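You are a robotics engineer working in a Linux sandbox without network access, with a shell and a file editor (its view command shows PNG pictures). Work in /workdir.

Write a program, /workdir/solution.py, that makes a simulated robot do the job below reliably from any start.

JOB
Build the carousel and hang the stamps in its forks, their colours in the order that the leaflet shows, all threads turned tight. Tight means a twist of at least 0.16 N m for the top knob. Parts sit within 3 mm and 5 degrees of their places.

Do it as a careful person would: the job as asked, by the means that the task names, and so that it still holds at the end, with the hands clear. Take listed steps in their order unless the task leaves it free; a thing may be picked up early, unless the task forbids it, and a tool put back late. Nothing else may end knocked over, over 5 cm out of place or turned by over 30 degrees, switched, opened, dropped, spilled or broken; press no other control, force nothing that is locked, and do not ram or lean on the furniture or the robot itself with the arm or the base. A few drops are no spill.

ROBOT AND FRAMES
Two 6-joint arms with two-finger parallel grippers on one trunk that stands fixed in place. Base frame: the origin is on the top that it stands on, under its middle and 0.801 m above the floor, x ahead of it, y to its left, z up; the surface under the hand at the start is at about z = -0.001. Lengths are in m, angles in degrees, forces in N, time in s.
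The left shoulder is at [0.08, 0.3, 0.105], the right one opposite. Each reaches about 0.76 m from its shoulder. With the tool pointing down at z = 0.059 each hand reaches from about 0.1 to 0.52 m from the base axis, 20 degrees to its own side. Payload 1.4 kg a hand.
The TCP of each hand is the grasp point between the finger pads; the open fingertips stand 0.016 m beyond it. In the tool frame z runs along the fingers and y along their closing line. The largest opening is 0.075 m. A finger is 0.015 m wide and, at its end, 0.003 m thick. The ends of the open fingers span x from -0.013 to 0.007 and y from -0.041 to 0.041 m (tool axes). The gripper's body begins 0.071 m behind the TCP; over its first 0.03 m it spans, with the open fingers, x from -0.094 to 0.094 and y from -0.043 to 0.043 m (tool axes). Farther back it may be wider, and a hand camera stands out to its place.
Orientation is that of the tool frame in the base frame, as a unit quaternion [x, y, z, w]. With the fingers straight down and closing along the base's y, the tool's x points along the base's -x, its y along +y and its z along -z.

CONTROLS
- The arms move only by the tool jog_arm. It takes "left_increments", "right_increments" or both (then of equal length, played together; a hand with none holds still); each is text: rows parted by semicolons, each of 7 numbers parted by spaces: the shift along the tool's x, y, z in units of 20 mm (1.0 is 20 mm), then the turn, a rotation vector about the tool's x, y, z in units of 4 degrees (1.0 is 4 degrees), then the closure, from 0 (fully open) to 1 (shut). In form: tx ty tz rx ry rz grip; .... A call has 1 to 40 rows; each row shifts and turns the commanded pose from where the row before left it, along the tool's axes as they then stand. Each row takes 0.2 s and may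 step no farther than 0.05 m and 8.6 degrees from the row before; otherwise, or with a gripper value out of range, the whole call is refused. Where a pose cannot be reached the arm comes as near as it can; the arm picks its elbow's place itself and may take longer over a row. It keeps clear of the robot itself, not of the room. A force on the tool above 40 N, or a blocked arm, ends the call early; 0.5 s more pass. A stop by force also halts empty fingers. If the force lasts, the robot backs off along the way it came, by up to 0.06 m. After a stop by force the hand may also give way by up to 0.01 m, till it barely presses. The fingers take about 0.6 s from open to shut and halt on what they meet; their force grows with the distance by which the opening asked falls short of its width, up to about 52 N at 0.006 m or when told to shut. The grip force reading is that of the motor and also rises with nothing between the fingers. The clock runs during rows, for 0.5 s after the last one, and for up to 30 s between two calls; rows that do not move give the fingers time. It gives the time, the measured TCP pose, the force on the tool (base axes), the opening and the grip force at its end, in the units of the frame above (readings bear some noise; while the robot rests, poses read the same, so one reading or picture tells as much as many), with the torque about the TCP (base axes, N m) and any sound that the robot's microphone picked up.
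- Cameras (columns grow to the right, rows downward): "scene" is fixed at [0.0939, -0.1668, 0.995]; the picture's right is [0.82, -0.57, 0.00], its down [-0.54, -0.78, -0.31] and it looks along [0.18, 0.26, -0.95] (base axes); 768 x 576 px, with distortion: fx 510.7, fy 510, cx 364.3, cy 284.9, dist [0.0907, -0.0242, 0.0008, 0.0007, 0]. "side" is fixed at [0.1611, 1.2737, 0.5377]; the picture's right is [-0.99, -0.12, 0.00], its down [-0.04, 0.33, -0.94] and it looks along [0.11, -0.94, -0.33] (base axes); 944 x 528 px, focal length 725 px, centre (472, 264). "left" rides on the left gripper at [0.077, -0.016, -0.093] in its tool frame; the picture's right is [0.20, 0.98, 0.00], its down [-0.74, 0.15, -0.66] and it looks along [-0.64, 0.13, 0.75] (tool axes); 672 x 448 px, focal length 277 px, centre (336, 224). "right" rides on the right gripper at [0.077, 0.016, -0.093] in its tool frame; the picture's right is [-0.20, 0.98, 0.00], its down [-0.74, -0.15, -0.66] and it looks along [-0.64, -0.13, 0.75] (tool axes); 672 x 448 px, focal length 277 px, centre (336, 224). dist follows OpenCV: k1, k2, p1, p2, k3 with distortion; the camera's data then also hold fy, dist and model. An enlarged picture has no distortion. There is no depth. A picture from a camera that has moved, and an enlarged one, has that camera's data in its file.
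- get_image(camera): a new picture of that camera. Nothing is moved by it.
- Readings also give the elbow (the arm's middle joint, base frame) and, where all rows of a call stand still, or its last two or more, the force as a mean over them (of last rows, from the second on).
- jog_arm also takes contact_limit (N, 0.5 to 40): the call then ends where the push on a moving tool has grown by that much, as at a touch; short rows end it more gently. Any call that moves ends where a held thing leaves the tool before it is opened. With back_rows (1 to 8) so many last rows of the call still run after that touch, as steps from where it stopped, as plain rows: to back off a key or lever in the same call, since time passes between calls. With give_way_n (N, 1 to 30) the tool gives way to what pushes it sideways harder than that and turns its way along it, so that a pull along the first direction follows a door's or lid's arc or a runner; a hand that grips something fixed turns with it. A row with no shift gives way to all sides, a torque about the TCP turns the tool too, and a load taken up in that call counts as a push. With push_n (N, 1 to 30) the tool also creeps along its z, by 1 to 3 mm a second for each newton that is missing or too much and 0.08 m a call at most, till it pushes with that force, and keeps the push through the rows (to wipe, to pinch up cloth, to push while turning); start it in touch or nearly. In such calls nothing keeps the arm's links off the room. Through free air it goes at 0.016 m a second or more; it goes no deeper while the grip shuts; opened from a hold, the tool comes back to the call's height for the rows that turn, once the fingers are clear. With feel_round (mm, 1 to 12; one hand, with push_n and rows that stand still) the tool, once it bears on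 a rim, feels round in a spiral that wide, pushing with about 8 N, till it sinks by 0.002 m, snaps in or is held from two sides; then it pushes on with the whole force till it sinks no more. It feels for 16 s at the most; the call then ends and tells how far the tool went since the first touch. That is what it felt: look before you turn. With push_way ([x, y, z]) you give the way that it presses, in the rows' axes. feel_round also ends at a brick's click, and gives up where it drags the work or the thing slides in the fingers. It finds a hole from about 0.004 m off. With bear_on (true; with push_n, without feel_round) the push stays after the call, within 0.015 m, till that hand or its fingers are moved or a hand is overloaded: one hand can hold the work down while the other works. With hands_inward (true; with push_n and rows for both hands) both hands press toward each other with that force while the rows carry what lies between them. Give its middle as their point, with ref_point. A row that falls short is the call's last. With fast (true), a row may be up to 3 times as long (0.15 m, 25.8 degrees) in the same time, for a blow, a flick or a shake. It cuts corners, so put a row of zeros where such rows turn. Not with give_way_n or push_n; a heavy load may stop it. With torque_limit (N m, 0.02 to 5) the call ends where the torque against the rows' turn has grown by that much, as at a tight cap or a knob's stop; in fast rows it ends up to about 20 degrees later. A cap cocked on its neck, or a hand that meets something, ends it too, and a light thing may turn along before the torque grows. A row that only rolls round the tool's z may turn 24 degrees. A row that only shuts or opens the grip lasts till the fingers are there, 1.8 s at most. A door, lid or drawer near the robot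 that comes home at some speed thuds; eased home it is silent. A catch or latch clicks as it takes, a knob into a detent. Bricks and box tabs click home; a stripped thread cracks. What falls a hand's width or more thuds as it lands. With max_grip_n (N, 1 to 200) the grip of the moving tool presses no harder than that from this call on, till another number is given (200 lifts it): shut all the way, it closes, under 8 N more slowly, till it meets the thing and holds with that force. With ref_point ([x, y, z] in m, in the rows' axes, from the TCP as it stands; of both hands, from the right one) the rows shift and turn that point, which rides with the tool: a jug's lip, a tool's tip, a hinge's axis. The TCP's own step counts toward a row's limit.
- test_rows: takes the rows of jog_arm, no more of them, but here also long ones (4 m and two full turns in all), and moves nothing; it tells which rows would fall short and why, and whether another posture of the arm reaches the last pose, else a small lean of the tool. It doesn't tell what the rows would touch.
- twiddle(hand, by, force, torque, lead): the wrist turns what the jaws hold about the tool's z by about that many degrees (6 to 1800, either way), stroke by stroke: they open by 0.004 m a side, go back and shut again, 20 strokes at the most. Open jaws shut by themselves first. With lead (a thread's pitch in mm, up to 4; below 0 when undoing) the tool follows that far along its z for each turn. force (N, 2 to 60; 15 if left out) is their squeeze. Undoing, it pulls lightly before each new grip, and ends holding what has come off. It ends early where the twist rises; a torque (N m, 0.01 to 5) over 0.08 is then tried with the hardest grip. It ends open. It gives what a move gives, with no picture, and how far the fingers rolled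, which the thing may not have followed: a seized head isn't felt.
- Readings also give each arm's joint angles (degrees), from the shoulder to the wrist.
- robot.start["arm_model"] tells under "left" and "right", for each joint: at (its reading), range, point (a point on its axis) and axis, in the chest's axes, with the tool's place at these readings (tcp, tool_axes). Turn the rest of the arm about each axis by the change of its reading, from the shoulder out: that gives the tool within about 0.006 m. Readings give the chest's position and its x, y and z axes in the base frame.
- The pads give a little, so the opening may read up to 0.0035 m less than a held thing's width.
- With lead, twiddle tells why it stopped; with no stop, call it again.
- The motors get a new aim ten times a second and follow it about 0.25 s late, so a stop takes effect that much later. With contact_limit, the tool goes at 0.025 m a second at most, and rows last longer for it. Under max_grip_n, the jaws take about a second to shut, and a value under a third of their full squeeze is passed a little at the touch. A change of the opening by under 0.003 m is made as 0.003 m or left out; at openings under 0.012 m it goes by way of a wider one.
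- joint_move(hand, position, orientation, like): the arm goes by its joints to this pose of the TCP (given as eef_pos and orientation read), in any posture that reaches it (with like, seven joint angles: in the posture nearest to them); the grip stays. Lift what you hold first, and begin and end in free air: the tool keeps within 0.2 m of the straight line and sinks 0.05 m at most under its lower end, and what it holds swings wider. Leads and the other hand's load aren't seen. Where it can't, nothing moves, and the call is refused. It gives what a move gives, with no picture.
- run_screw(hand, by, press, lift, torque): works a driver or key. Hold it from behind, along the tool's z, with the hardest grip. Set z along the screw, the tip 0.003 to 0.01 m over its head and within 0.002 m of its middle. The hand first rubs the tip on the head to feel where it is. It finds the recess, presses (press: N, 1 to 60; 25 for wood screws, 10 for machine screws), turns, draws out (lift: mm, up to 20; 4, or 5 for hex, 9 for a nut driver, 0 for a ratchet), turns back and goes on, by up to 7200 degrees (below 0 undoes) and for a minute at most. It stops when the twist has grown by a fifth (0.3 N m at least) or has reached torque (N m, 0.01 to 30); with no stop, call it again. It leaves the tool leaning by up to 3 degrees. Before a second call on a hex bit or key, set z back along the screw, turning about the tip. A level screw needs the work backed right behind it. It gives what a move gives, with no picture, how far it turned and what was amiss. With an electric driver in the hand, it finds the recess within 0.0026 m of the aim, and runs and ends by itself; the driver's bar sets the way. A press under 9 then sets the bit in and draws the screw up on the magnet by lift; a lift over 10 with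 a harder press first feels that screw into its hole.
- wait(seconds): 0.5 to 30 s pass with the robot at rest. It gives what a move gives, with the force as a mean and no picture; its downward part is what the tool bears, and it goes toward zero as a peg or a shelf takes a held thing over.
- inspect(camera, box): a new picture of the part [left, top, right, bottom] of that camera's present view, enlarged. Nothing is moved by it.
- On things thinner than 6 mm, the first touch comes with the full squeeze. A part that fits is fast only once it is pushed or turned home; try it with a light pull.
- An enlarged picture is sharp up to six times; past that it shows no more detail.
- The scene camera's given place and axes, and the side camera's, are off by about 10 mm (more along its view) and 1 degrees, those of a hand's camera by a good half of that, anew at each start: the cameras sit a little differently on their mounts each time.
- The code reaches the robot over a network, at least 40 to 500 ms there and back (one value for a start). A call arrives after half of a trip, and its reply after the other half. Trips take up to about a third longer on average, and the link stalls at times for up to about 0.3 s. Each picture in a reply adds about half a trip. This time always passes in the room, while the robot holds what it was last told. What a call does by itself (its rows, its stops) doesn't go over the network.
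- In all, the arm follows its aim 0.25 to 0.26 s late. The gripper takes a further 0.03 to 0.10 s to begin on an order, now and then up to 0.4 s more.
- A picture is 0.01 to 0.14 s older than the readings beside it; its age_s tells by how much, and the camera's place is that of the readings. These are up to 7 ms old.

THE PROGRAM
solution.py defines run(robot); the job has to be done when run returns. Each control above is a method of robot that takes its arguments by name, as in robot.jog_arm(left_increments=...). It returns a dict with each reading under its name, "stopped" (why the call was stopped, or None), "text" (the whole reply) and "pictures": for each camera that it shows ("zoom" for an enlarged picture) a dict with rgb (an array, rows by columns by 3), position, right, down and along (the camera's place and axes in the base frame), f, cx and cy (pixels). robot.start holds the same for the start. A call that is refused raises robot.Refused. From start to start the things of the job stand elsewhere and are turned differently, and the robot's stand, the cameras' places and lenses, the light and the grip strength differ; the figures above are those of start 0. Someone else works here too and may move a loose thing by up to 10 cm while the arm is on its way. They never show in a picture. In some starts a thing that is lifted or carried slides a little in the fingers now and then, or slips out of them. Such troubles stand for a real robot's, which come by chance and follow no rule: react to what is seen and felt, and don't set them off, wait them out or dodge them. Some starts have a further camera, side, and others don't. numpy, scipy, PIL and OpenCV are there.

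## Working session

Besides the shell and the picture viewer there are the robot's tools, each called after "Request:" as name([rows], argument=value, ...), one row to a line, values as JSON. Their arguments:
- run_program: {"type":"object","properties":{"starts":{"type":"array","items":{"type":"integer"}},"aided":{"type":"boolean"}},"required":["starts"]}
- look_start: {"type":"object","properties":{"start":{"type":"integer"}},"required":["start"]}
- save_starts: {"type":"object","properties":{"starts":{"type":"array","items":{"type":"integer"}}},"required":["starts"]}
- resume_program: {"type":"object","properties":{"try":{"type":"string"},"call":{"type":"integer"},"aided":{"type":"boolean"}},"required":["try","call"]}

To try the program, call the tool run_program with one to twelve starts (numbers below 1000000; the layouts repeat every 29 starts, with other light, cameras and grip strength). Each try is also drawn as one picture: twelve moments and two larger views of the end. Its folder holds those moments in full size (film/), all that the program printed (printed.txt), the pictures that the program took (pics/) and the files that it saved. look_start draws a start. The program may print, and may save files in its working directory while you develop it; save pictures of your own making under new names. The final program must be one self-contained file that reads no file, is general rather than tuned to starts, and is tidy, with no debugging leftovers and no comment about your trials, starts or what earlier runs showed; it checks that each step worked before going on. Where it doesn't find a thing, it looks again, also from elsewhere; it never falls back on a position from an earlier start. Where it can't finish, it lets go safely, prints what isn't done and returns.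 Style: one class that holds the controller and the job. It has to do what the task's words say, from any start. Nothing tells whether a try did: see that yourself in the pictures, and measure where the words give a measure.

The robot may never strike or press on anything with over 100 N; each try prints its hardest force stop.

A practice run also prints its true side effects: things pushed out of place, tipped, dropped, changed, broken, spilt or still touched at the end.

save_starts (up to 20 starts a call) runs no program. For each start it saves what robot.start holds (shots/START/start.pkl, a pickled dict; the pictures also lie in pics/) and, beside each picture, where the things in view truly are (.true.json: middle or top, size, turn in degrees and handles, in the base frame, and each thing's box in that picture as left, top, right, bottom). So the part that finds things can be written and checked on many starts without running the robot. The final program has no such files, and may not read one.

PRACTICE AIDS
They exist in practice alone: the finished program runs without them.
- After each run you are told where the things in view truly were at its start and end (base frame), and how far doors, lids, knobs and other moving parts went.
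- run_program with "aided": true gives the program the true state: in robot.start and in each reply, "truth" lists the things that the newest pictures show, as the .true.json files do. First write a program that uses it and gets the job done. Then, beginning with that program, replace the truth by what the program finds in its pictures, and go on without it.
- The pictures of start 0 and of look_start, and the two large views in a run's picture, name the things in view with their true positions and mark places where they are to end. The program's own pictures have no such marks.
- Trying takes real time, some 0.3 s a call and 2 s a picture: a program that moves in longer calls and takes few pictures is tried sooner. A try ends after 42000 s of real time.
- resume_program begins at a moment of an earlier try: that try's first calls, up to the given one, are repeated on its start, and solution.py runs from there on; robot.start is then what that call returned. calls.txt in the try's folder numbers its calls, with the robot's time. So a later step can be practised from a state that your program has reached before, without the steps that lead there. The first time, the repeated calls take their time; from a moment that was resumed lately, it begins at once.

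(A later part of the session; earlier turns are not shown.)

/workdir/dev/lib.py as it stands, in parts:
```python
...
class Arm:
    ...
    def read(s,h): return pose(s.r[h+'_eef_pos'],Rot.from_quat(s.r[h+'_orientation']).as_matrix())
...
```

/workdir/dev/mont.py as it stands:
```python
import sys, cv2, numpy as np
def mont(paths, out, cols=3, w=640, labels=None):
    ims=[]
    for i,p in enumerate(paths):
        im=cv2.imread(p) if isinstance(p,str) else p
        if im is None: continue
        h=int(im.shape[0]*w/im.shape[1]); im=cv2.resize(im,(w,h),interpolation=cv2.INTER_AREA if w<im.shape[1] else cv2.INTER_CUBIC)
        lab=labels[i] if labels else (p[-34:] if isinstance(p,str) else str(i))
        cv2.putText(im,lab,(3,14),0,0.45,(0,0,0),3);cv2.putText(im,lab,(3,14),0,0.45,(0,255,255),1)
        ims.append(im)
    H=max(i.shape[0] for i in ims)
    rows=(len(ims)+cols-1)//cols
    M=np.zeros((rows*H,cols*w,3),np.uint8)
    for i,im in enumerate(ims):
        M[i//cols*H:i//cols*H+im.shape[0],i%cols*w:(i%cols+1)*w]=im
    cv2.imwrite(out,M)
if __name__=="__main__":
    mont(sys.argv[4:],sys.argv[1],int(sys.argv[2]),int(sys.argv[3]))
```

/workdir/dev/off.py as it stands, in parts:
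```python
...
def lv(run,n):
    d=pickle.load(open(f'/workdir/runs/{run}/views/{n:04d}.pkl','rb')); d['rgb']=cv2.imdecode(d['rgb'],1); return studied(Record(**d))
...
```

```bash
cd /workdir && sed -n 1,250p src/50_handle.py
```

```text
    # ------------------------------------------------------------------- planning

    def stack_height(self):
        return BOSS + sum(STACK[thing.kind] for thing in self.held_by(self.foot))

    def rod_goals(self, thing):
        """Where a part may be let go on the rod: as low as the gripper's body allows."""
        height, period = self.stack_height(), KINDS[thing.kind].period or 10
        falls = [ROD_TOP - 0.004 - height] if thing.kind == "knob" else np.arange(0.001, 0.056, 0.006)
        first = bearing(self.foot.pose[:3, 3] - arm_base("left")) + period / 2
        return [Record(pose=shift(self.foot.pose[:3, 3] + (height + fall) * UP) @ turn(UP, first + yaw),
                       cost=fall / 0.01 + abs(wrap(yaw, period)) / 10, spin=0,
                       entry=(ROD_TOP + 0.018 - height - fall) * UP, exit=(0.06, 0.005))
                for yaw in range(0, 360, 10) for fall in falls if height + fall < ROD_TOP - 0.003]

    def fork_goals(self, stamp):
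        """Where a stamp may be hung, each with the spin that its wheel needs beforehand."""
        wheel = self.part(stamp.kind.replace("stamp", "wheel"))
        colours, period = self.order[wheel.kind], KINDS[wheel.kind].period
        forks, spins, goals = range(0, 360, period), [0], []
        for other in self.held_by(wheel):
            steps = colours.index(stamp.paint) - colours.index(other.paint)
            forks, spins = [other.fork + steps * period], range(-150, 181, 30)
        bother = 30 if isinstance(stamp.holder, str) else 4
        for fork, spin, side in product(forks, spins, (90, -90)):
            seat = shift(FORK_RADIUS[wheel.kind] * heading(fork) + (PLATE - UNDER_HEAD) * UP)
            seat = seat @ turn(UP, fork + side)
            frame = upright(self.pose_of(wheel)) @ turn(UP, spin)
            goals.append(Record(pose=frame @ seat, cost=bother * bool(spin) + abs(spin) / 50, spin=spin,
                                entry=0.034 * frame[:3, :3] @ heading(fork) + RAISED * UP,
                                exit=(0.025, 0.03), wheel=wheel, fork=fork, seat=seat))
        return goals

    def goals(self, thing):
        return self.rod_goals(thing) if thing.kind in STACK else self.fork_goals(thing)

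    def plan(self, thing, goals, any_grip=True):
        """The best hand, grasp and goal for bringing a thing to one of the goals, or None."""
        if isinstance(thing.holder, str):
            return self.plan_with(thing, goals, thing.grip, [(0, 0, self.tool(thing.holder), thing.pose)])
        pose = self.pose_of(thing)
        plans = (self.plan_with(thing, goals, grip, grasps_for(thing.kind, pose, grip))
                 for grip in grips_for(thing.kind, pose)[:None if any_grip and not thing.holder else 1])
        return next(filter(None, plans), None)

    def plan_with(self, thing, goals, grip, ways):
        """The cheapest way to take a grip and reach a goal with room all round, or None."""
        @lru_cache(maxsize=None)
        def obstacles(hand, spin):
            body = goals[0].wheel if spin else self.foot
            with self.supposing(body, body.holder, self.pose_of(body) @ turn(UP, spin)):
                return self.obstacles(hand, [thing], True)

        @lru_cache(maxsize=None)
        def crowding(hand, joints, opening, spin, grasp):
            load = grasp is not None and Record(kind=thing.kind, pose=grasps[grasp])
            gap = self.clearance(hand, np.array(joints), obstacles(hand, spin), opening, load)
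            return (max(0.018 - gap, 0) / 0.007) ** 2 if gap > (0.003 if held else 0.0055) else np.inf

        held, best = isinstance(thing.holder, str), Record(cost=np.inf)
        reaches = lru_cache(maxsize=None)(self.reaches)
        grasp_costs, openings, tools, grasps = map(np.array, zip(*ways))
        taking = np.array([picking_path(tool) for tool in tools])
        seats = np.array([goal.pose for goal in goals]) @ inv(grasps)[:, None]
        entries = np.array([shift(goal.entry) for goal in goals])
        placing = np.stack([seats, entries @ seats, withdrawn(seats, *goals[0].exit)], 2)
        goal_costs = obliqueness(seats, entries[:, :3, 3]) + [goal.cost for goal in goals]
        for hand in [thing.holder] if held else [hand for hand in SIDE if not self.load(hand)]:
            take, place = self.joints_for(hand, taking), self.joints_for(hand, placing)
            costs = (strain(place, 4 * held) + self.dislike(hand, place)).max(-1) + goal_costs
            if not held:
                costs += (grasp_costs + (strain(take) + self.dislike(hand, take)).max(-1))[:, None]
            for i, j in zip(*np.unravel_index(np.argsort(costs, axis=None), costs.shape)):
                cost = costs[i, j]
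                if cost >= best.cost:
                    break
                checks = [(joints, openings[i], 0, None) for joints in take[i] if not held]
                checks += [(joints, grip.width + RELEASE, goals[j].spin, grasp)
                           for joints, grasp in zip(place[i, j], (None, i, None))]
                for joints, *state in checks:
                    if cost < best.cost:
                        cost += crowding(hand, tuple(joints.round(1)), *state)
                if cost < best.cost and (held or all(reaches(hand, tuple(joints)) for joints in take[i, ::-1])):
                    best = Record(cost=cost, hand=hand, thing=thing, tool=tools[i], grasp=grasps[i],
                                  grip=grip, opening=openings[i], goal=goals[j])
        return best if best.cost < np.inf else None

    # -------------------------------------------------------------------- picking

    def see(self, hand, thing):
        """Measure a thing with a hand's camera. Tell whether it was there."""
        shape = shape_of(thing.kind)
        point = apply(self.pose_of(thing), shape.middle)
        return bool(self.measure([hand], thing, [], point, min(shape.size + 0.018, 0.075)))

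    def pick(self, plan, lift=0.04):
        """Take a thing as planned and lift it."""
        hand, thing, arm, grip = plan.hand, plan.thing, self.arms[plan.hand], plan.grip
        thing.grip = grip
        self.rest(OTHER[hand])
        self.go(hand, self.joints_for(hand, picking_path(plan.tool)[0]), plan.opening)
        self.put(thing, thing.holder, plan.tool @ plan.grasp)
        spot = apply(self.pose_of(thing), grip.height * UP)
        for stage in (1, 2):
            if not self.see(hand, thing):
                thing.misses.append(apply(self.pose_of(thing), KINDS[thing.kind].spot * UP))
                raise RuntimeError(f"the {thing.name} is not where it was")
            path = picking_path(shift(apply(self.pose_of(thing), grip.height * UP) - spot) @ plan.tool)
            arm.way_out = path[stage - 1::-1]
            if not self.steer(hand, path[stage], slack=3 - stage):
                raise RuntimeError(f"the hand met something on its way to the {thing.name}")
        self.set_opening(hand, 0)
        if not self.holds(hand, thing):
            self.set_opening(hand, plan.opening)
            raise RuntimeError(f"the fingers missed the {thing.name}")
        self.put(thing, hand, self.pose_of(thing))
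        thing.misses, arm.way_out = [], [shift(lift * UP) @ path[2]]
        self.back_out(hand)
        if not self.see(hand, thing):
            raise RuntimeError(f"the {thing.name} lies askew in the fingers")

    def let_go(self, hand, goal):
        self.release(hand)
        self.arms[hand].way_out = [withdrawn(self.tool(hand), *goal.exit)]
        with suppress(RuntimeError):
            self.back_out(hand)

    @contextmanager
    def placing(self, thing, goal):
        """Carry a thing to a goal's entry, and let go at the end, also where it slipped in by itself."""
        hand = thing.holder
        self.rest(OTHER[hand])
        self.go(hand, self.joints_for(hand, shift(goal.entry) @ goal.pose @ inv(thing.pose)))
        try:
            yield hand
        except RuntimeError:
            if self.load(hand):
                raise
        self.let_go(hand, goal)

    # ------------------------------------------------------------ parts on the rod

    def watch(self, hand, point):
        """Bring a free hand's camera to where it sees a point from nearby."""
        outward = SIDE[hand] * bearing(point - arm_base(hand))
        obstacles, distance, choices = self.obstacles(hand), norm((point - arm_base(hand))[:2]), []
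        for gap, aside, tilt in product((0.15, 0.19, 0.23, 0.11), (0, 15, -15, 30, -30, 42), (48, 40, 56)):
            joints = posture(hand, outward + aside, max(distance - gap, 0.15), point[2] + 0.035, tilt)
            room = self.clearance(hand, joints, obstacles, FULL_OPENING)
            if joint_margin(joints) > 4 and room > 0.02:
                cost = abs(gap - 0.16) / 0.03 + abs(aside) / 20 + abs(tilt - 47) / 20 + max(0.04 - room, 0) / 0.004
                choices.append((cost + self.dislike(hand, joints), tuple(joints)))
        for _, joints in sorted(choices)[:6]:
            with suppress(RuntimeError):
                return self.go(hand, np.array(joints), FULL_OPENING)

    def on_axis(self, thing, height):
        """The tool's pose that holds its load on the rod's axis at a height."""
        on_foot = upright(inv(self.foot.pose) @ self.pose_of(thing))
        on_foot[:3, 3] = height * UP
        return self.foot.pose @ on_foot @ inv(thing.pose)

    def sight_rod(self, hand, thing):
        """Measure a held part against the rod's top, and return its pose in the foot's frame."""
        below = self.held_by(self.foot) if thing.kind == "knob" else []
        parts = [self.foot] + [other for other in below if other.kind == "small wheel"]
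        seen = self.measure([hand, OTHER[hand]], thing, parts, apply(self.foot.pose, ROD_TOP * UP), 0.055)
        if thing not in seen or len(seen) < 2:
            raise RuntimeError(f"the {thing.name} is not seen at the rod")
        return inv(self.foot.pose) @ self.pose_of(thing)

    def centre_over_rod(self, hand, thing):
        """Bring a held part's bore right over the rod's top."""
        for number in range(8):
            seen = self.sight_rod(hand, thing)
            if number and norm(seen[:2, 3]) < (0.7 + 0.1 * number) * MM and lean(seen) < 1.2:
                return
            self.steer(hand, self.on_axis(thing, ROD_TOP + 0.005), 0.003)
        raise RuntimeError(f"the {thing.name} does not come to rest over the rod")

    def let_down(self, hand, thing, low, stride):
        """Lower a part along the rod. Where it catches, lift it and try a little to one side."""
        high, left = self.height_of(thing), self.tool(hand)[:3, 1]
        for ahead, aside in WIGGLES:
            wiggle = shift((aside * left + ahead * np.cross(left, UP)) * MM)
            for height in np.linspace(high, low, int(abs(high - low) / stride) + 2):
                went = self.glide(hand, wiggle @ self.on_axis(thing, height), stride / 2)
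                if not went or self.height_of(thing) > height + 0.0025 + stride / 6:
                    high = self.height_of(thing) + 0.005
                    break
            else:
                return True
        return False

    def slide_on(self, thing, goal):
        """Put a held part over the rod and let it down to its place."""
        low = (goal.pose - self.foot.pose)[2, 3]
        with self.placing(thing, goal) as hand:
            self.watch(OTHER[hand], apply(self.foot.pose, ROD_TOP * UP))
            self.centre_over_rod(hand, thing)
            self.arms[hand].way_out = [shift(0.012 * UP) @ self.tool(hand)]
            self.let_down(hand, thing, max(low, ROD_TOP - 0.008), 0.0035)
            seen = self.sight_rod(hand, thing)
            if seen[2, 3] > max(low, ROD_TOP - 0.006) + 0.003 or norm(seen[:2, 3]) > 0.0025:
                raise RuntimeError(f"the {thing.name} did not go over the rod")
            for height, stride in ((SHOULDER - 0.006, 0.0035), (low, 0.015)):
                if low < ROD_TOP - 0.008 and not self.let_down(hand, thing, max(low, height), stride):
                    if self.height_of(thing) > min(low + 0.02, SHOULDER - 0.004):
                        raise RuntimeError(f"the {thing.name} sticks on the rod")
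        self.put_on_rod(thing, ROD_TOP - 0.005 if thing.kind == "knob" else self.stack_height())
        self.confirm_on_rod([hand, OTHER[hand]], thing)

    def put_on_rod(self, thing, height):
        self.put(thing, self.foot, upright(self.pose_of(thing)))
        thing.pose[:3, 3] = height * UP

    def confirm_on_rod(self, cameras, thing):
        """Check that one of the cameras sees a part on the rod where it is believed to sit."""
        height, thing.doubtful = thing.pose[2, 3], True
        for camera in cameras:
            view = self.look(camera, apply(self.pose_of(thing), STACK[thing.kind] * UP), 0.055)
            match = self.match(view, thing)
            if match.score > 0.52 and norm(match.step[:3]) < 0.009 and lean(match.pose) < 6:
                self.put(thing, self.foot, match.pose)
                self.put_on_rod(thing, height)
                thing.doubtful = False
                return
        raise RuntimeError(f"the {thing.name} is not in its place")

    # ------------------------------------------------------------------- the knob

    def at_knob(self, facing, tilt, up=0):
        point = apply(self.pose_of(self.part("knob")), (GRIPS["knob"].height + up) * UP)
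        return tool_pose(point, facing, tilt) @ inv(shift(GRIPS["knob"].point))

    def best_stroke(self):
        """The hand, the tilt and the clockwise facings of the longest stroke on the knob."""
        strokes = []
        for hand, tilt in product(SIDE, (28, 34, 40, 46)):
            obstacles = self.obstacles(hand, [self.part("knob")], True)
            middle, facings = bearing(self.foot.pose[:3, 3] - arm_base(hand)), set()
            for way in (1, -1):
                for facing in middle + way * np.arange(0, 61, 7.5):
                    joints, above = (self.joints_for(hand, self.at_knob(facing, tilt, up)) for up in (0, 0.03))
                    if (min(joint_margin(joints), joint_margin(above) + 5) < 8
                            or self.clearance(hand, joints, obstacles, 0.04) < 0.012):
                        break
                    facings.add(facing)
            reach = norm(self.foot.pose[:3, 3] - arm_base(hand))
```

```bash
cd /workdir && sed -n 251,481p src/50_handle.py
```

```text
            strokes.append((len(facings) - tilt / 20 - 5 * reach, hand, tilt, sorted(facings)[::-1]))
        _, hand, tilt, facings = max(strokes)
        if len(facings) < 5:
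            raise RuntimeError("the knob cannot be reached for turning")
        return hand, tilt, facings

    def thread_left(self, hand):
        """Measure the carousel's place, and how high the knob still stands over the small wheel."""
        knob, wheel = self.part("knob"), self.part("small wheel")
        seen = self.measure([hand], knob, [wheel], apply(self.foot.pose, 0.195 * UP), 0.055)
        self.put_on_rod(knob, knob.pose[2, 3])
        if len(seen) < 2:
            raise RuntimeError("the knob is not seen on the rod")
        return knob.pose[2, 3] - self.stack_height()

    def stroke(self, hand, tilt, facings, push, rows):
        """Grip the knob and turn it, pressing down so that the foot stays put.

        Return the twists that were read, one for every so many rows.
        """
        knob, twists = self.part("knob"), []
        self.steer(hand, self.at_knob(facings[0], tilt), slack=1.4)
        self.set_opening(hand, 0)
        gripped = self.holds(hand, knob)
        postures = [self.joints_for(hand, self.at_knob(facing, tilt)) for facing in facings]
        if gripped:
            self.play(hand, [pressing(hand, postures[0], push)], 0.005)
            for first in range(1, len(postures), rows):
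                self.play(hand, [pressing(hand, joints, push) for joints in postures[first:first + rows]], 0.06)
                twists.append(self.reply[hand + "_torque"][2])
            self.play(hand, postures[-1:], 0.005)
        self.set_opening(hand, IDLE_OPENING)
        if not gripped:
            raise RuntimeError("the fingers missed the knob")
        return twists

    def screw_down(self):
        """Turn the knob home, stroke by stroke, till it takes well over the twist asked for."""
        hand, tilt, facings = self.best_stroke()
        arm, running = self.arms[hand], []
        self.rest(OTHER[hand])
        self.go(hand, self.joints_for(hand, self.at_knob(facings[0], tilt, 0.03)))
        arm.way_out = [self.tool(hand)]
        for number in range(70):
            left = self.thread_left(hand)
            if len(running) > 3 and running[-1] > np.percentile(running, 40) + 0.75 * TIGHT:
                slowly = np.linspace(facings[0], facings[0] - 18, 7)
                twist = np.median(self.stroke(hand, tilt, slowly, 11, 1)[2:]) - np.percentile(running, 40)
                self.glide(hand, self.at_knob(facings[0], tilt))
                if twist > 1.6 * TIGHT:
                    self.tight = min(left, self.thread_left(hand)) < 0.002
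                    break
            running += self.stroke(hand, tilt, facings, 6, len(facings) if left > 0.0015 else 4)
            self.play(hand, [self.joints_for(hand, self.at_knob(facing, tilt)) for facing in facings[::-1]], 0.06)
        self.back_out(hand)
        if not self.tight:
            raise RuntimeError("the knob does not go tight")

    # ------------------------------------------------------------------ the stamps

    def at_fork(self, stamp, goal, out, up):
        """The tool's pose that holds a stamp so far outside and above its seat."""
        wheel = self.pose_of(goal.wheel)
        head = upright(wheel @ goal.seat @ shift(UNDER_HEAD * UP))
        away = out * unit(wheel[:3, :3] @ heading(goal.fork) * (1, 1, 0)) + up * UP
        return shift(away) @ head @ shift(-UNDER_HEAD * UP) @ inv(stamp.pose)

    def sight_fork(self, hand, stamp, goal):
        """Measure a stamp against its wheel, and return the step from its seat to where it is."""
        seat = goal.seat @ shift(UNDER_HEAD * UP)
        point = (apply(self.pose_of(stamp), 0.036 * UP) * 2 + self.pose_of(goal.wheel)[:3, 3]) / 3
        if len(self.measure([hand], stamp, [goal.wheel], point, 0.07)) < 2:
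            raise RuntimeError(f"the {stamp.name} is not seen at the {goal.wheel.name}")
        return offset(seat, inv(self.pose_of(goal.wheel)) @ self.pose_of(stamp) @ shift(UNDER_HEAD * UP))

    def lower_into_fork(self, hand, stamp, goal):
        self.arms[hand].way_out = [self.at_fork(stamp, goal, out, RAISED) for out in (0, 0.034)]
        self.sight_fork(hand, stamp, goal)
        self.steer(hand, self.at_fork(stamp, goal, SEATED, 0.003), 0.003)
        self.glide(hand, self.at_fork(stamp, goal, SEATED, 0.0005), 0.002)

    def put_in_fork(self, stamp, goal):
        self.put(stamp, goal.wheel, self.pose_of(stamp))
        stamp.fork, stamp.doubtful = goal.fork, True

    def confirm_hung(self, hand, stamp, goal):
        """Check that a stamp hangs in its fork. It stays doubtful if it needs setting straight."""
        miss = self.sight_fork(hand, stamp, goal)
        if norm(miss[:3]) > 0.016:
            raise RuntimeError(f"the {stamp.name} is not in its fork")
        sight = apply(stamp.pose, UNDER_HEAD * UP) - (inv(self.pose_of(goal.wheel)) @ self.camera_pose(hand))[:3, 3]
        outward = (miss[:3] - sight * miss[2] / min(sight[2], -0.03)) @ heading(goal.fork)
        errors = np.r_[outward / 0.0025, norm(miss[:3]) / 0.006, norm(miss[3:5]) / 4, abs(miss[5]) / 3.3]
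        stamp.doubtful = errors.max() > 1 + 0.15 * stamp.rounds
        stamp.rounds += stamp.doubtful

    def hang(self, stamp, goal):
        """Slide a held stamp's neck into its fork from outside, and let its head down on it."""
        with self.placing(stamp, goal) as hand:
            for _ in range(2):
                if abs(self.sight_fork(hand, stamp, goal)[:3] @ heading(goal.fork + 90)) > 0.016:
                    raise RuntimeError(f"the {goal.wheel.name} has turned")
                self.steer(hand, self.at_fork(stamp, goal, 0.025, RAISED), 0.004)
            self.arms[hand].way_out = [self.tool(hand)]
            self.glide(hand, self.at_fork(stamp, goal, 0.0015, RAISED), 0.003)
            self.lower_into_fork(hand, stamp, goal)
        self.put_in_fork(stamp, goal)
        self.confirm_hung(hand, stamp, goal)

    def lead_round(self, stamps, spin):
        """Take one of the hanging stamps, spin its wheel by it and set it straight in its fork."""
        plans = [self.plan(stamp, [goal for goal in self.fork_goals(stamp)
                                   if goal.spin == spin and goal.seat[:3, 0] @ stamp.pose[:3, 0] > 0])
                 for stamp in stamps]
        plan = min(filter(None, plans), key=lambda plan: plan.cost, default=None)
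        if plan is None:
            return False
        hand, stamp, goal = plan.hand, plan.thing, plan.goal
        try:
            self.pick(plan, 0.005)
            self.sight_fork(hand, stamp, goal)
            if not self.plan(stamp, [goal]):
                raise RuntimeError(f"the {stamp.name} has turned in the fingers")
            start, axis = self.at_fork(stamp, goal, 0.0025, 0.005), self.foot.pose[:3, 3]
            self.play(hand, [self.joints_for(hand, turn(UP, angle, axis) @ start)
                             for angle in np.linspace(0, spin, abs(spin) // 3 + 1)])
            place = (inv(self.pose_of(goal.wheel)) @ self.pose_of(stamp))[:3, 3]
            goal.wheel.pose = goal.wheel.pose @ turn(UP, bearing(place) - goal.fork)
            self.lower_into_fork(hand, stamp, goal)
        finally:
            self.let_go(hand, goal)
            self.put_in_fork(stamp, goal)
        self.confirm_hung(hand, stamp, goal)
        return True

    # ------------------------------------------------------------- setting aside

    def free_places(self, thing):
        """The best places on the work top that look flat and have room, each after its cost."""
        size = shape_of(thing.kind).size
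        grid = np.array(list(product(np.arange(0.16, 0.42, 0.02), np.arange(-0.42, 0.5, 0.02), [0.0])))
        tree = cKDTree(np.vstack([apply(self.pose_of(other), shape_of(other.kind).cloud)[:, :2]
                                  for other in self.known() if other is not thing]))
        room = np.min([tree.query(grid[:, :2])[0], norm(grid - self.foot.pose[:3, 3], axis=1) - 0.09]
                      + [distance_to(self.fixtures, grid + up * UP) for up in (0, 0.13)], 0) - size
        self.park()
        uneven = uneven_places(self.look("scene", np.array([0.28, 0.04, 0]), 0.45))
        flat = np.array([cKDTree(points[::3]).query(grid)[0] for points in uneven])
        costs = (np.maximum(0.1 - room, 0) / 0.015 + norm(grid - (0.25, 0, 0), axis=1) / 0.08
                 + (1, 2, 3) @ (np.maximum(size + 0.02 - flat, 0) / 0.025 + 4 * (flat < 0.022)))
        places = []
        for k in np.argsort(costs):
            if room[k] > 0.015 and all(norm(grid[k] - other) > 0.08 for _, other in places):
                places.append((costs[k], grid[k]))
        return places[:6]

    def table_goals(self, thing, places, rest):
        """The ways to set a thing down at the places. To lay it costs as much more as to stand it up."""
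        goals, lying = [], is_lying(rest)
        for (cost, place), yaw in product(places, range(0, 360, 20 if lying else 10)):
            goals.append(table_goal(shift(place + BOARD * UP) @ turn(UP, yaw) @ rest, cost))
            if lying:
                with self.supposing(thing, None, goals[-1].pose):
                    plan = self.plan(thing, self.table_goals(thing, [(0, place)], np.eye(4)), False)
                goals[-1].cost += plan.cost if plan else 30
        return goals

    def set_aside(self, thing, to_be_fitted=False):
        """Stand a thing at a free place, if asked at one from which it can be fitted.

        What cannot be stood up at once is laid there. Tell whether it could be done.
        """
        def fits_from(place):
            with self.supposing(thing, None, shift(place)):
                return self.plan(thing, self.goals(thing)) if to_be_fitted else self.stays_in_reach(thing)

        if not thing.holder and not self.can_lift(thing):
            return False
        places = self.free_places(thing)
        places = [pair for pair in places if fits_from(pair[1])] or places * bool(thing.holder)
        kind, pose = thing.kind, self.pose_of(thing)
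        tipped = turn(self.frame_of(thing.holder)[:3, 1], -90 * (lean(pose) > 140)) @ pose
        rests = [np.eye(4), nearest_rest(kind, tipped), set_down(kind, pose)]
        if kind == "knob" and is_lying(pose):
            rests.insert(1, set_down(kind, turn(np.cross(UP, pose[:3, 2]), RIGHTING) @ upright(pose)))
        for rest in rests if places else ():
            goals = self.table_goals(thing, places, rest)
            plan = self.plan(thing, goals)
            if plan:
                if not thing.holder:
                    self.pick(plan)
                self.put_down(thing, (self.plan(thing, goals) or plan).goal)
                return True
        return False

    def make_room(self, thing):
        """Set aside the nearest neighbour that may be in the way of lifting a thing. Tell if one was."""
        def gap(other):
            places = [apply(self.pose_of(one), shape_of(one.kind).middle) for one in (thing, other)]
            return norm(places[0] - places[1])

        others = [other for other in self.loose()
                  if other.pose is not None and other is not thing and other.kind not in FORKS]
        return not thing.holder and any(self.set_aside(other) for other in sorted(others, key=gap)
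                                        if gap(other) < 0.12)

    def can_lift(self, thing):
        return bool(self.plan(thing, [table_goal(self.pose_of(thing), 0, 0)]))

    def stays_in_reach(self, thing):
        """Whether a loose thing can still be lifted when the carousel has grown to its full size."""
        sweep = self.new_thing("sweep", None)
        sweep.pose = self.foot.pose
        try:
            return self.can_lift(thing)
        finally:
            self.things.remove(sweep)

    def put_down(self, thing, goal):
        """Lower a held thing till the work top bears it, and let go."""
        with self.placing(thing, goal) as hand:
            self.see(hand, thing)
            for height in np.arange(0.005, -0.015, -0.002):
                tool = shift(height * UP) @ goal.pose @ inv(thing.pose)
                self.glide(hand, tool, 0.005)
                if height < 0 and self.tool(hand)[2, 3] > tool[2, 3] + 0.0025:
                    break
        if lean(thing.pose) < 2 * RIGHTING:
            thing.pose = upright(thing.pose)
        if not self.see(hand, thing):
            raise RuntimeError(f"the {thing.name} did not stay where it was put")
```

```bash
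cd /workdir && cat dev/harness.py dev/off.py; cat dev/e14.py dev/e9.py; cat dev/R dev/FT dev/res.sh
```

```text
# ===================================================================== dev harness
import os, sys, time, pickle, traceback
np.set_printoptions(suppress=True, precision=2, linewidth=200)
U6 = np.array([1000, 1000, 1000, 1, 1, 1])
class Tap:
    def __init__(s, robot):
        s.r = robot; s.start = robot.start; s.Refused = robot.Refused; s.n = 0; s.np = 0; s.truth = robot.start.get('truth'); s.t = 0
        s.f = open('replies.txt', 'w', buffering=1)
    def __getattr__(s, name):
        def call(**k):
            r = getattr(s.r, name)(**k); s.n += 1
            if r.get('truth'): s.truth = r['truth']
            if name in ('inspect', 'get_image'): s.np += 1
            elif name == 'test_rows': print(s.n, name, r['text'], file=s.f)
            else:
                s.t = r.get('time_s', s.t)
                print(s.n, name, {a: (b.count(';') + 1 if 'incr' in a else b) for a, b in k.items()}, r['text'].replace('\n', ' | '), file=s.f)
                if 'out of reach' in r['text']: log('STOPPED short', r['text'].split('as the arm can')[1].split('\n')[0][:110])
                if r.get('stopped'): log('STOPPED', r['stopped'][:110])
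                for key in r:
                    if 'sound' in key or 'heard' in key: log('SOUND', key, r[key])
            return r
        return call
TAP = None; MARKS = True; STOP = None
def log(*a): print('[%d t%.0f c%.0f]' % (TAP.n, TAP.t, time.process_time()), *a)
def overlay(view, items, name):
    im = (255 * (view.rgb[..., ::-1] / 255.) ** 0.75).astype('u1').copy()
    for (kind, pose, screens), col in zip(items, [(255, 0, 255), (0, 255, 0), (255, 255, 0)] * 9):
        for u in outline(view, kind, pose, screens, 260)[1]: cv2.circle(im, tuple(int(x) for x in np.round((u - 0.5) * 16)), 13, col, -1, cv2.LINE_AA, 4)
    os.makedirs('ov', exist_ok=True)
    cv2.imwrite('ov/%04d_%s_%s.jpg' % (getattr(view, 'n', TAP.n), view.camera, name.replace(' ', '_')), im[::-1, ::-1] if view.camera in SIDE else im)
class Dev(CarouselBuilder):
    def snap(s, *a):
        v = super().snap(*a); v.n = TAP.n
        os.makedirs('views', exist_ok=True)
        pickle.dump({**vars(v), 'rgb': cv2.imencode('.jpg', v.rgb, [1, 96])[1]}, open('views/%04d.pkl' % v.n, 'wb'))
        return v
    def play(s, hand, postures, *a, **k):
        before = s.arms[hand].aim.copy(); ok = super().play(hand, postures, *a, **k)
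        print(TAP.n, SIDE[hand], int(ok), *np.round(np.r_[s.arms[hand].aim, s.joints(hand), postures[-1], postures[-2] if len(postures) > 1 else before], 3), file=open('joints.txt', 'a'))
        return ok
    def find(s, thing, views):
        ok = super().find(thing, views)
        log('find', thing.name, ok, ok and (apply(thing.pose, shape_of(thing.kind).middle) * 1000, round(lean(thing.pose))))
        return ok
    def match(s, view, thing):
        m = super().match(view, thing); s.shown.setdefault(view.n, (view, []))[1].append((thing.kind, m.pose, s.screens(view, thing)))
        print(TAP.n, view.camera, thing.name, '%.2f' % m.score, (m.step * U6).round(1), file=open('match.txt', 'a')); s.sc.append(round(float(m.score), 2)); return m
    def shows(s, view, thing):
        s.shown = {}; s.sc = []; r = super().shows(view, thing); log(' shows', thing.name, r, s.sc); s.shown = {}; return r
    def measure(s, cameras, thing, *a, **k):
        s.shown = {}; s.sc = []; r = super().measure(cameras, thing, *a, **k)
        for view, items in s.shown.values(): overlay(view, items, thing.name if thing else 'carousel')
        s.shown = {}; return r
    def sight_rod(s, *a):
        try: r = super().sight_rod(*a)
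        except RuntimeError: log(' rod unseen', s.sc); raise
        log(' rod', (r[:3, 3] * 1000).round(1), 'lean %.1f' % lean(r), s.sc); return r
    def confirm_on_rod(s, *a):
        s.shown = {}; s.sc = []
        try: super().confirm_on_rod(*a)
        finally:
            for view, items in s.shown.values(): overlay(view, items, a[1].name)
            log(' onrod', s.sc); s.shown = {}
    def let_down(s, hand, thing, low, stride):
        s.lags = []; r = super().let_down(hand, thing, low, stride); log(' down', round(low * 1000), r, s.lags); return r
    def glide(s, hand, goal, *a):
        r = super().glide(hand, goal, *a); vars(s).setdefault('lags', []).append(round(float((s.tool(hand) - goal)[2, 3]) * 1000, 1)); return r
    def find_turn(s, view, wheel):
        a = bearing(wheel.pose[:3, 0]); super().find_turn(view, wheel); log(' turn', wheel.name, round(wrap(bearing(wheel.pose[:3, 0]) - a)))
    def sight_fork(s, hand, stamp, goal):
        try: r = super().sight_fork(hand, stamp, goal)
        except RuntimeError: log(' fork unseen', s.sc); raise
        R = turn(UP, -goal.fork)[:3, :3]; log(' fork', (R @ r[:3] * 1000).round(1), (R @ r[3:]).round(1), s.sc); return r
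    def thread_left(s, hand):
        a = s.foot.pose[:3, 3].copy(); r = super().thread_left(hand); s.tl = ('left %.1f' % (r * 1000), s.sc, ((s.foot.pose[:3, 3] - a) * 1000).round(1)); return r
    def stroke(s, hand, tilt, facings, *a):
        r = super().stroke(hand, tilt, facings, *a); log(' stroke', hand, tilt, round(facings[0] - facings[-1]), r, *s.tl); return r
    def act(s):
        if MARKS and s.order: s.mark('%04d' % (TAP.n + 1))
        if STOP and STOP(s): return False
        return super().act()
    def steer(s, hand, goal, *a, **k):
        n = TAP.n; r = super().steer(hand, goal, *a, **k); print(TAP.n, 'steer', TAP.n - n, (offset(s.tool(hand), goal) * U6).round(1), file=open('match.txt', 'a')); return r
    def see(s, hand, thing):
        a = s.pose_of(thing) @ shift(shape_of(thing.kind).middle); r = super().see(hand, thing); log(' see', thing.name, s.sc, (offset(a, s.pose_of(thing) @ shift(shape_of(thing.kind).middle)) * U6).round(1)); return r
    def pick(s, p, *a):
        a_, b = p.tool, p.goal.pose @ inv(p.grasp)
        log('PICK', p.thing.name, p.hand, 'cost %.1f' % p.cost, 'grip %.0f/%.0f' % (p.grip.height * 1000, p.grip.spread * 1000), 'pick %.0f/%.0f place %.0f/%.0f' % (wrap(bearing(a_[:3, 1]) - 90), 180 - lean(a_), wrap(bearing(b[:3, 1]) - 90), 180 - lean(b)), (p.tool[:3, 3] * 1000).round(), (p.goal.pose[:3, 3] * 1000).round(), p.goal.spin)
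        return super().pick(p, *a)
    def put_down(s, thing, goal):
        log('PUT DOWN', thing.name, (goal.pose[:3, 3] * 1000).round(), round(lean(goal.pose))); return super().put_down(thing, goal)
    def mark(s, name):
        s.reply = s.robot.wait(seconds=0.5); print(TAP.n, name, file=open('marks.txt', 'a'))
        pickle.dump(({k: v for k, v in vars(s).items() if k != 'robot'}, s.robot.start, TAP.n), open('mark_%s.pkl' % name, 'wb'))
def begin(robot, resume=None):
    global TAP
    sys.stdout = open('log.txt', 'w', buffering=1); cv2.setNumThreads(1)
    TAP = Tap(robot)
    if resume:
        state, TAP.start, TAP.n = pickle.load(open('/workdir/runs/' + resume, 'rb'))
    b = Dev(TAP)
    b.shown = {}
    if resume:
        if 'plan' in state: state['order'] = state.pop('plan')
        vars(b).update(state); vars(b).setdefault('unseen', [])
        for a in b.arms.values(): a.aim = a.aim - vars(a).pop('lag', 0)
        if not hasattr(b.foot, 'holder'):
            for t in b.things: t.holder = None
            b.floor, b.caution = PEGS, 0; b.foot.pose = shift(apply(b.foot.pose, 0.05 * UP) - 0.05 * UP)
        for t in b.things:
            for k, v in dict(grip=GRIPS.get(t.kind), fork=None, doubtful=False, rounds=0, moves=0, misses=[]).items(): vars(t).setdefault(k, v)
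        for h, a in b.arms.items(): vars(a).setdefault('way_out', []); vars(a).setdefault('setbacks', []); vars(a).setdefault('errand', parked(h))
        if 'unchecked' not in state: b.unchecked = b.loose()
    return b
import sys,pickle,time,glob,os
os.environ['OPENBLAS_NUM_THREADS']='1'
sys.path.insert(0,'/workdir/dev')
for _f in sorted(glob.glob('/workdir/src/*.py')): pass
exec(compile(''.join(open(_f).read() for _f in sorted(glob.glob('/workdir/src/*.py'))),'src','exec'))
from mont import mont
np.set_printoptions(suppress=True,precision=2,linewidth=170)
def draw(view,kind,pose,screens=(),im=None,col=(0,255,0),above=-1,count=400):
    if im is None: im=(255*(view.rgb[...,::-1]/255.)**0.75).astype('u1').copy()
    p,px,n=outline(view,kind,pose,screens,count,above)
    for u in px: cv2.circle(im,tuple(np.round((u-0.5)*16).astype(int)),10,col,-1,cv2.LINE_AA,4)
    return im
def crop(im,px,pad=20,asp=1.0):
    lo=px.min(0)-pad;hi=px.max(0)+pad;c=(lo+hi)/2;h=max((hi-lo)[1],(hi-lo)[0]/asp)
    return cv2.getRectSubPix(im,(int(h*asp),int(h)),(float(c[0]),float(c[1])))
def readpose(r,h):
    T=shift(r[h+'_eef_pos']);T[:3,:3]=Rotation.from_quat(r[h+'_orientation']).as_matrix(); return T
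def kind_of_truth(t):
    return {'carousel foot':'foot','spacer tube':'tube','top knob':'knob','large wheel':'large wheel','small wheel':'small wheel'}.get(t['name']) or (('large stamp' if sorted(t['size'])[1]>0.034 else 'small stamp') if t['name']=='office stamp' else None)
def truth_pose(t): return shift([*t['centre'][:2],t['foot_top_z'][0]])@turn(UP,t['yaw'])
def lv(run,n):
    d=pickle.load(open(f'/workdir/runs/{run}/views/{n:04d}.pkl','rb')); d['rgb']=cv2.imdecode(d['rgb'],1); return studied(Record(**d))
U6=np.array([1000,1000,1000,1,1,1])
class _R:
    class Refused(Exception): pass
def load_mark(run,n,cls=None):
    state,start,_=pickle.load(open(f'/workdir/runs/{run}/mark_{n:04d}.pkl','rb'))
    b=object.__new__(cls or CarouselBuilder); b.robot=_R(); b.robot.start=start; vars(b).update(state)
    for t in b.things: vars(t).setdefault('moves',0); vars(t).setdefault('grip',GRIPS.get(t.kind))
    b.fixtures=refix(b.fixtures)
    for h,a in b.arms.items(): vars(a).setdefault('setbacks',[]); vars(a).setdefault('errand',parked(h))
    b.notes=[]; b.dist=0; return b
import re
def at(run,mark,n):
    b=load_mark(run,mark); 
    for l in open(f'runs/{run}/replies.txt'):
        if int(l.split()[0])>n: break
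        if 'left_eef_pos' in l: last=l
    for h in SIDE:
        for k in ('_eef_pos','_orientation','_width'): b.reply[h+k]=eval(re.search(h+k+r': (\[.*?\]|[\d.]+)',last)[1])
    return b

from scipy.spatial import HalfspaceIntersection
from scipy.optimize import linprog
def corners(pl):
    r=linprog([0,0,0,-1],A_ub=np.c_[pl[:,:3],np.ones(len(pl))],b_ub=-pl[:,3],bounds=[(None,None)]*4); return HalfspaceIntersection(pl,r.x[:3]).intersections
def refix(fx):
    if len(fx)!=10: return fx
    pl=fx[5]; c=corners(pl); ax=-pl[pl[:,0].argmin(),:3]; ay=np.cross(UP,ax); o=c[(c@(ax+ay+UP)).argmin()]+0.02*ax+0.125*ay
    D=shift(o+0.125*UP); D[:3,:3]=np.c_[-ay,UP,-ax]; return robot_fixtures(np.eye(4))+desk_fixtures(D)
def atn(run,n): return at(run,max(int(l.split()[0]) for l in open(f'/workdir/runs/{run}/marks.txt') if int(l.split()[0])<=n),n)
import resource
RESUME = None
PATIENCE = 12
CHANCE, FAR = 0.2, 0.25
_play, _go = Dev.play, Dev.go
def go(s, hand, goal, *a):
    s.inject = s.load(hand) and s.pose_of(s.load(hand))[2, 3] < 0.09 and vars(s.load(hand)).get('slips', 0) < 1
    try: return _go(s, hand, goal, *a)
    finally: s.inject = False
def play(s, hand, postures, *a, **k):
    rng = np.random.default_rng([TAP.n, int(s.robot.start['left_eef_pos'][2] * 1e4)])
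    if vars(s).get('inject') and rng.random() < CHANCE:
        s.inject = False; arm = s.arms[hand]; s.load(hand).slips = 1
        pts = np.vstack([np.linspace(a_, b, int(travel(a_, b) / 0.01) + 2)[1:] for a_, b in zip([arm.aim] + list(postures), postures)])
        n = int(rng.integers(1, max(len(pts) - 3, 2)) if rng.random() < FAR else 0)
        if n: _play(s, hand, list(pts[:n][::-1][::3][::-1]))
        log('SOUND inject', 'SLIP', s.load(hand).name[:3], (s.pose_of(s.load(hand))[:3, 3] * 1000).round().astype(int).tolist())
        arm.opening = 0.06
        return _play(s, hand, list(pts[n:n + 5]))
    s.inject = False
    return _play(s, hand, postures, *a, **k)
Dev.play, Dev.go = play, go
def run(robot):
    b = begin(robot, RESUME)
    try:
        b.build(); b.finish()
    except Exception: traceback.print_exc(file=sys.stdout)
    log('END', resource.getrusage(resource.RUSAGE_SELF).ru_maxrss // 1024, 'MB')
import resource
RESUME = None
PATIENCE = 9
def run(robot):
    b = begin(robot, RESUME)
    try:
        b.build(); b.finish()
    except Exception: traceback.print_exc(file=sys.stdout)
    log('END', resource.getrusage(resource.RUSAGE_SELF).ru_maxrss // 1024, 'MB')
#!/bin/bash
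# usage: R runprefix from to [grep -v pattern]
/workdir/dev/L $1 | grep -v "find .* True\|shows${4:+\\|$4}" | awk -F'[][ ]' -v a=$2 -v b=$3 '{n=$2+0; if(n>0) l=n} l>=a && l<=b' | cut -c1-150
#!/bin/bash
# FT run hand from to
awk -v a=$3 -v b=$4 '$1>=a && $1<=b && $2!="test_rows"' /workdir/runs/$1/replies.txt | sed -E "s/^([0-9]+) .*time_s: ([0-9.]+).*$2_eef_pos: (\[[^]]*\]).*$2_contact_force: (\[[^]]*\]).*$2_torque: (\[[^]]*\]) \| $2_width: ([0-9.]+).*$2_joint angles: (\[[^]]*\]).*/\1 t\2 \3 F\4 T\5 w\6 \7/"
#!/bin/bash
# usage: res.sh run mark "stop lambda"
cd /workdir; sed "s|^RESUME = None|RESUME = '$1/mark_$(printf %04d $2).pkl'\nSTOP = ${3:-None}|" dev/e9.py > /tmp/e9r.py
[ -n "$3" ] && sed -i 's/b.build(); b.finish()/b.take_stock0 = b.take_stock; b.take_stock = lambda: STOP(b) or b.take_stock0(); globals().update(MARKS=False); b.build()/' /tmp/e9r.py
dev/build.sh /tmp/e9r.py
```

```bash
cd /workdir && dev/R 035_start66 2130 2570 | head -120; ls runs/035_start66 | head -30; ls runs/035_start66/ov | awk -F_ '$1>2130' | tr '\n' ' '
```

```text
[2133 t1813 c269] see teal stamp [0.76] [1.2 -0.6 -0.3 0.3 1.1 0.5]
[2134 t1813 c270] fork [-1.2 -0.6 5.5] [-0.5 0.7 2.5] [0.76, 0.64]
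[2136 t1821 c272] fork [2.8 1.5 4.7] [-0.2 -0.5 0.7] [0.72, 0.56]
[2141 t1828 c273] fork [1.4 0.5 -0.1] [0.1 0.8 0.5] [0.73, 0.64]
[2142 t1830 c273] PICK white stamp left cost 3.0 grip 60/16 pick 60/38 place -88/38 [403. 304. 69.] [314. 19. 130.] 0
[2148 t1844 c273] see white stamp [0.11] [0. 0. 0. 0. 0. 0.]
Looking again: the white stamp is not where it was.
[2151 t1850 c275] turn large wheel -45
[2151 t1850 c275] turn small wheel 0
[2163 t1850 c283] find white stamp False False
[2180 t1867 c286] find white stamp False False
[2189 t1877 c290] find white stamp False False
[2214 t1894 c293] PICK white stamp left cost 16.2 grip 60/16 pick 115/27 place -45/76 [430. 395. 19.] [300. 200. 8.] 0
[2218 t1902 c293] see white stamp [0.69] [1.9 0.2 -0.3 0.4 -0.8 -0.4]
[2222 t1906 c293] see white stamp [0.71] [0. -1.3 -0.7 1.2 -0.2 -0.3]
[2226 t1910 c293] STOPPED stopped in row 1 (left hand): the force on the tool passed its limit at 42 N (the readings are from after the 
Looking again: the hand met something on its way to the white stamp.
[2231 t1919 c295] turn large wheel 0
[2231 t1919 c296] turn small wheel 0
[2243 t1919 c303] find white stamp False False
[2260 t1936 c306] find white stamp False False
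[2268 t1946 c308] find white stamp False False
[2292 t1959 c311] PICK white stamp left cost 18.4 grip 60/16 pick 127/27 place -48/79 [430. 395. 19.] [300. 200. 8.] 0
[2296 t1966 c311] see white stamp [0.72] [1.4 0.6 -0.7 1.1 -1.2 -0.5]
[2298 t1969 c311] see white stamp [0.73] [-0.1 -1.5 -0.8 -0.3 0.1 0.1]
[2302 t1973 c311] STOPPED stopped in row 1 (left hand): the force on the tool passed its limit at 45 N (the readings are from after the 
Looking again: the hand met something on its way to the white stamp.
[2307 t1982 c313] turn large wheel 0
[2307 t1982 c313] turn small wheel 0
[2321 t1990 c320] find white stamp False False
[2338 t1999 c324] find white stamp False False
[2348 t2010 c329] find white stamp False False
[2371 t2028 c333] PICK white stamp left cost 19.3 grip 60/16 pick 115/27 place -45/75 [430. 395. 19.] [300. 200. 8.] 0
[2375 t2036 c333] see white stamp [0.69] [1.6 0.3 -0.8 0.1 -0.8 -0.3]
[2377 t2038 c333] see white stamp [0.73] [0.2 -1.2 -0.5 1.2 -0.3 -0.3]
[2380 t2042 c333] STOPPED stopped in row 1 (left hand): the force on the tool passed its limit at 45 N (the readings are from after the 
Looking again: the hand met something on its way to the white stamp.
[2385 t2051 c334] turn large wheel 0
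[2385 t2051 c335] turn small wheel 0
[2397 t2051 c342] find white stamp False False
[2414 t2068 c346] find white stamp False False
[2423 t2078 c350] find white stamp False False
[2446 t2094 c353] PICK white stamp left cost 21.8 grip 60/16 pick 126/27 place -48/79 [429. 395. 19.] [300. 200. 8.] 0
[2450 t2101 c353] see white stamp [0.7] [2.4 0.6 -2. 0.7 0.9 -1.]
[2452 t2103 c353] see white stamp [0.73] [-0.3 -1. 0.3 0.4 -1.8 0.5]
[2453 t2106 c353] STOPPED stopped in row 4 (left hand): the force on the tool passed its limit at 52 N (the readings are from after the 
Looking again: the hand met something on its way to the white stamp.
[2458 t2114 c354] turn large wheel 0
[2458 t2114 c355] turn small wheel 0
[2470 t2114 c362] find white stamp False False
[2487 t2130 c365] find white stamp False False
[2496 t2140 c369] find white stamp False False
[2504 t2150 c371] PICK white stamp left cost 9.8 grip 60/16 pick 78/0 place -86/97 [431. 391. 20.] [313. 20. 130.] 0
[2508 t2154 c371] see white stamp [0.76] [1.9 -0.1 -1.1 0.4 0.4 -0.5]
[2510 t2156 c372] see white stamp [0.7] [-0.2 0. 0.3 0.1 -0.8 -0.2]
[2514 t2160 c372] see white stamp [0.68] [4.3 0.4 -0.3 -0. 2.4 1.6]
[2516 t2162 c372] SOUND inject SLIP whi [424, 334, 56]
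Looking again: the white stamp slipped out of the fingers.
[2522 t2171 c374] turn large wheel 0
[2522 t2171 c375] turn small wheel 0
[2535 t2182 c381] PICK white stamp left cost 23.8 grip 60/16 pick 124/27 place 2/77 [381. 396. 19.] [313. 19. 130.] 0
[2539 t2188 c381] see white stamp [0.71] [1. 1.6 -1. 0.5 -0.5 0.4]
[2541 t2190 c381] see white stamp [0.77] [-0.4 0.3 -0.3 -0.6 0.5 0.]
[2546 t2196 c382] see white stamp [0.49] [7.4 -0.2 1.4 2.6 4.2 12.8]
[2550 t2205 c383] fork [31.9 -3.5 15.1] [4.9 -1.7 10.7] [0.7, 0.62]
[2554 t2209 c384] fork [27.5 -1.2 8.] [-0.8 -0.2 -0.3] [0.74, 0.58]
[2558 t2214 c385] fork [1.4 -0.4 9.5] [1.1 -0.3 -2.2] [0.77, 0.61]
[2564 t2221 c386] fork [-0.9 1.7 0.4] [-1.8 0. 1.5] [0.67, 0.59]
[2568 t2232 c388] turn large wheel 0
[2568 t2232 c389] turn small wheel 0
The carousel is built and filled.
calls.txt
film
film.png
joints.txt
log.txt
mark_0155.pkl
mark_0451.pkl
mark_0794.pkl
mark_0897.pkl
mark_0926.pkl
mark_0969.pkl
mark_0984.pkl
mark_1023.pkl
mark_1037.pkl
mark_1071.pkl
mark_1099.pkl
mark_1119.pkl
mark_1130.pkl
mark_1149.pkl
mark_1162.pkl
mark_1180.pkl
mark_1207.pkl
mark_1224.pkl
mark_1247.pkl
mark_1258.pkl
mark_1277.pkl
mark_1302.pkl
mark_1317.pkl
mark_1336.pkl
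mark_1357.pkl
2133_right_teal_stamp.jpg 2134_right_teal_stamp.jpg 2136_right_teal_stamp.jpg 2141_right_teal_stamp.jpg 2148_left_white_stamp.jpg 2152_scene_carousel.jpg 2218_left_white_stamp.jpg 2222_left_white_stamp.jpg 2232_scene_carousel.jpg 2296_left_white_stamp.jpg 2298_left_white_stamp.jpg 2308_scene_carousel.jpg 2375_left_white_stamp.jpg 2377_left_white_stamp.jpg 2386_scene_carousel.jpg 2450_left_white_stamp.jpg 2452_left_white_stamp.jpg 2459_scene_carousel.jpg 2508_left_white_stamp.jpg 2510_left_white_stamp.jpg 2514_left_white_stamp.jpg 2523_scene_carousel.jpg 2539_left_white_stamp.jpg 2541_left_white_stamp.jpg 2546_left_white_stamp.jpg 2550_left_white_stamp.jpg 2554_left_white_stamp.jpg 2558_left_white_stamp.jpg 2564_left_white_stamp.jpg 2569_scene_carousel.jpg 
```

```bash
cd /workdir && cat > /tmp/a.py <<'E'
exec(open('/workdir/dev/off.py').read())
import os
fs=sorted(int(f[:4]) for f in os.listdir('runs/035_start66/views'))
print([ (f, lv('035_start66',f).camera) for f in fs if 2150<f<2216])
E
python3 /tmp/a.py; cd runs/035_start66; python3 ../../dev/mont.py /tmp/m.jpg 2 640 ov/2148* ov/2218* ov/2222* ov/2508*; ls film; cd ../..; dev/FT 035_start66 left 2217 2228; grep -A1 "^2226 " runs/035_start66/replies.txt | cut -c1-600
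```

```text
[(2151, 'scene'), (2152, 'scene'), (2153, 'scene'), (2154, 'scene'), (2155, 'scene'), (2156, 'scene'), (2157, 'scene'), (2158, 'scene'), (2159, 'scene'), (2160, 'scene'), (2161, 'scene'), (2162, 'scene'), (2163, 'scene'), (2168, 'scene'), (2169, 'scene'), (2170, 'scene'), (2171, 'scene'), (2172, 'scene'), (2173, 'scene'), (2174, 'scene'), (2175, 'scene'), (2176, 'scene'), (2177, 'scene'), (2178, 'scene'), (2179, 'scene'), (2180, 'scene'), (2186, 'left'), (2187, 'left'), (2188, 'left'), (2189, 'left'), (2195, 'left'), (2196, 'left'), (2197, 'left'), (2198, 'left'), (2203, 'scene')]
00_0s.png
01_53s.png
02_117s.png
03_200s.png
04_312s.png
05_487s.png
06_783s.png
07_971s.png
08_1199s.png
09_1482s.png
10_1821s.png
11_2241s.png
2217 t1901.5 [0.417, 0.4043, 0.0971] F[3.5, 4.7, -0.2] T[0.05, 0.03, -0.03] w0.0461 [-34.4, 27.6, 0.0, 86.2, 74.4, 62.4, 79.0]
2219 t1903.9 [0.4201, 0.4037, 0.0442] F[1.1, 1.9, 1.5] T[0.07, 0.11, -0.04] w0.0461 [-34.0, 30.8, 0.0, 93.6, 63.2, 62.4, 79.5]
2220 t1904.7 [0.4199, 0.4027, 0.0415] F[-0.3, 0.1, 1.7] T[0.04, 0.05, -0.04] w0.0461 [-33.9, 30.8, 0.0, 94.2, 62.6, 62.4, 79.6]
2221 t1905.5 [0.4205, 0.4017, 0.0414] F[0.1, 0.2, 2.3] T[0.08, 0.05, 0.0] w0.0461 [-33.9, 30.9, 0.0, 94.4, 62.3, 61.8, 79.6]
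2223 t1907.0 [0.4282, 0.3903, 0.0346] F[-9.2, 11.2, 22.1] T[0.56, -0.45, 0.41] w0.0456 [-32.9, 31.3, 0.0, 97.0, 58.0, 58.3, 80.8]
2224 t1907.8 [0.4265, 0.3882, 0.0307] F[-11.5, 14.3, 26.4] T[0.57, -0.64, 0.44] w0.0456 [-32.8, 31.6, 0.0, 97.7, 57.7, 58.4, 80.8]
2225 t1908.6 [0.4258, 0.3874, 0.0286] F[-12.5, 15.9, 28.8] T[0.55, -0.77, 0.46] w0.0456 [-32.5, 31.4, 0.0, 98.0, 57.1, 59.1, 80.9]
2226 t1909.6 [0.4274, 0.3849, 0.0351] F[-3.3, -0.2, 5.5] T[0.16, -0.04, 0.03] w0.0461 [-32.5, 31.1, 0.0, 97.7, 57.9, 57.8, 80.8]
2227 t1911.0 [0.4211, 0.3948, 0.0379] F[-1.1, -5.1, 0.3] T[-0.06, -0.11, -0.05] w0.0461 [-33.2, 31.0, 0.0, 95.5, 61.2, 61.0, 79.7]
2228 t1913.8 [0.4206, 0.3991, 0.093] F[-0.7, 0.1, -2.9] T[-0.02, -0.08, -0.03] w0.0461 [-33.1, 27.3, 0.0, 87.0, 72.9, 63.1, 80.3]
2226 jog_arm {'left_increments': 1} time_s: 1909.6 | left_eef_pos: [0.4274, 0.3849, 0.0351] | left_orientation: [0.81, -0.513, 0.23, 0.165] | left_contact_force: [-3.3, -0.2, 5.5] | left_torque: [0.16, -0.04, 0.03] | left_width: 0.0461 | left_grasp_force: 0.1 | left_joint angles: [-32.5, 31.1, 0.0, 97.7, 57.9, 57.8, 80.8] | left_elbow: [0.192, 0.3841, 0.3312] | right_eef_pos: [-0.2397, -0.6348, 0.22] | right_orientation: [0.883, 0.393, -0.235, 0.105] | right_contact_force: [0.0, 0.8, -0.5] | right_torque: [-0.01, 0.01, -0.04] | right_width: 0.0463 | right_grasp_force: 0.1 | right_joint angles:
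2227 jog_arm {'left_increments': 4} time_s: 1911.0 | left_eef_pos: [0.4211, 0.3948, 0.0379] | left_orientation: [0.815, -0.519, 0.204, 0.159] | left_contact_force: [-1.1, -5.1, 0.3] | left_torque: [-0.06, -0.11, -0.05] | left_width: 0.0461 | left_grasp_force: 0.0 | left_joint angles: [-33.2, 31.0, 0.0, 95.5, 61.2, 61.0, 79.7] | left_elbow: [0.1899, 0.385, 0.3309] | right_eef_pos: [-0.2397, -0.6348, 0.22] | right_orientation: [0.883, 0.393, -0.235, 0.105] | right_contact_force: [-0.1, 0.0, -0.3] | right_torque: [-0.04, 0.02, -0.05] | right_width: 0.0463 | right_grasp_force: 0.1 | right_joint an
```

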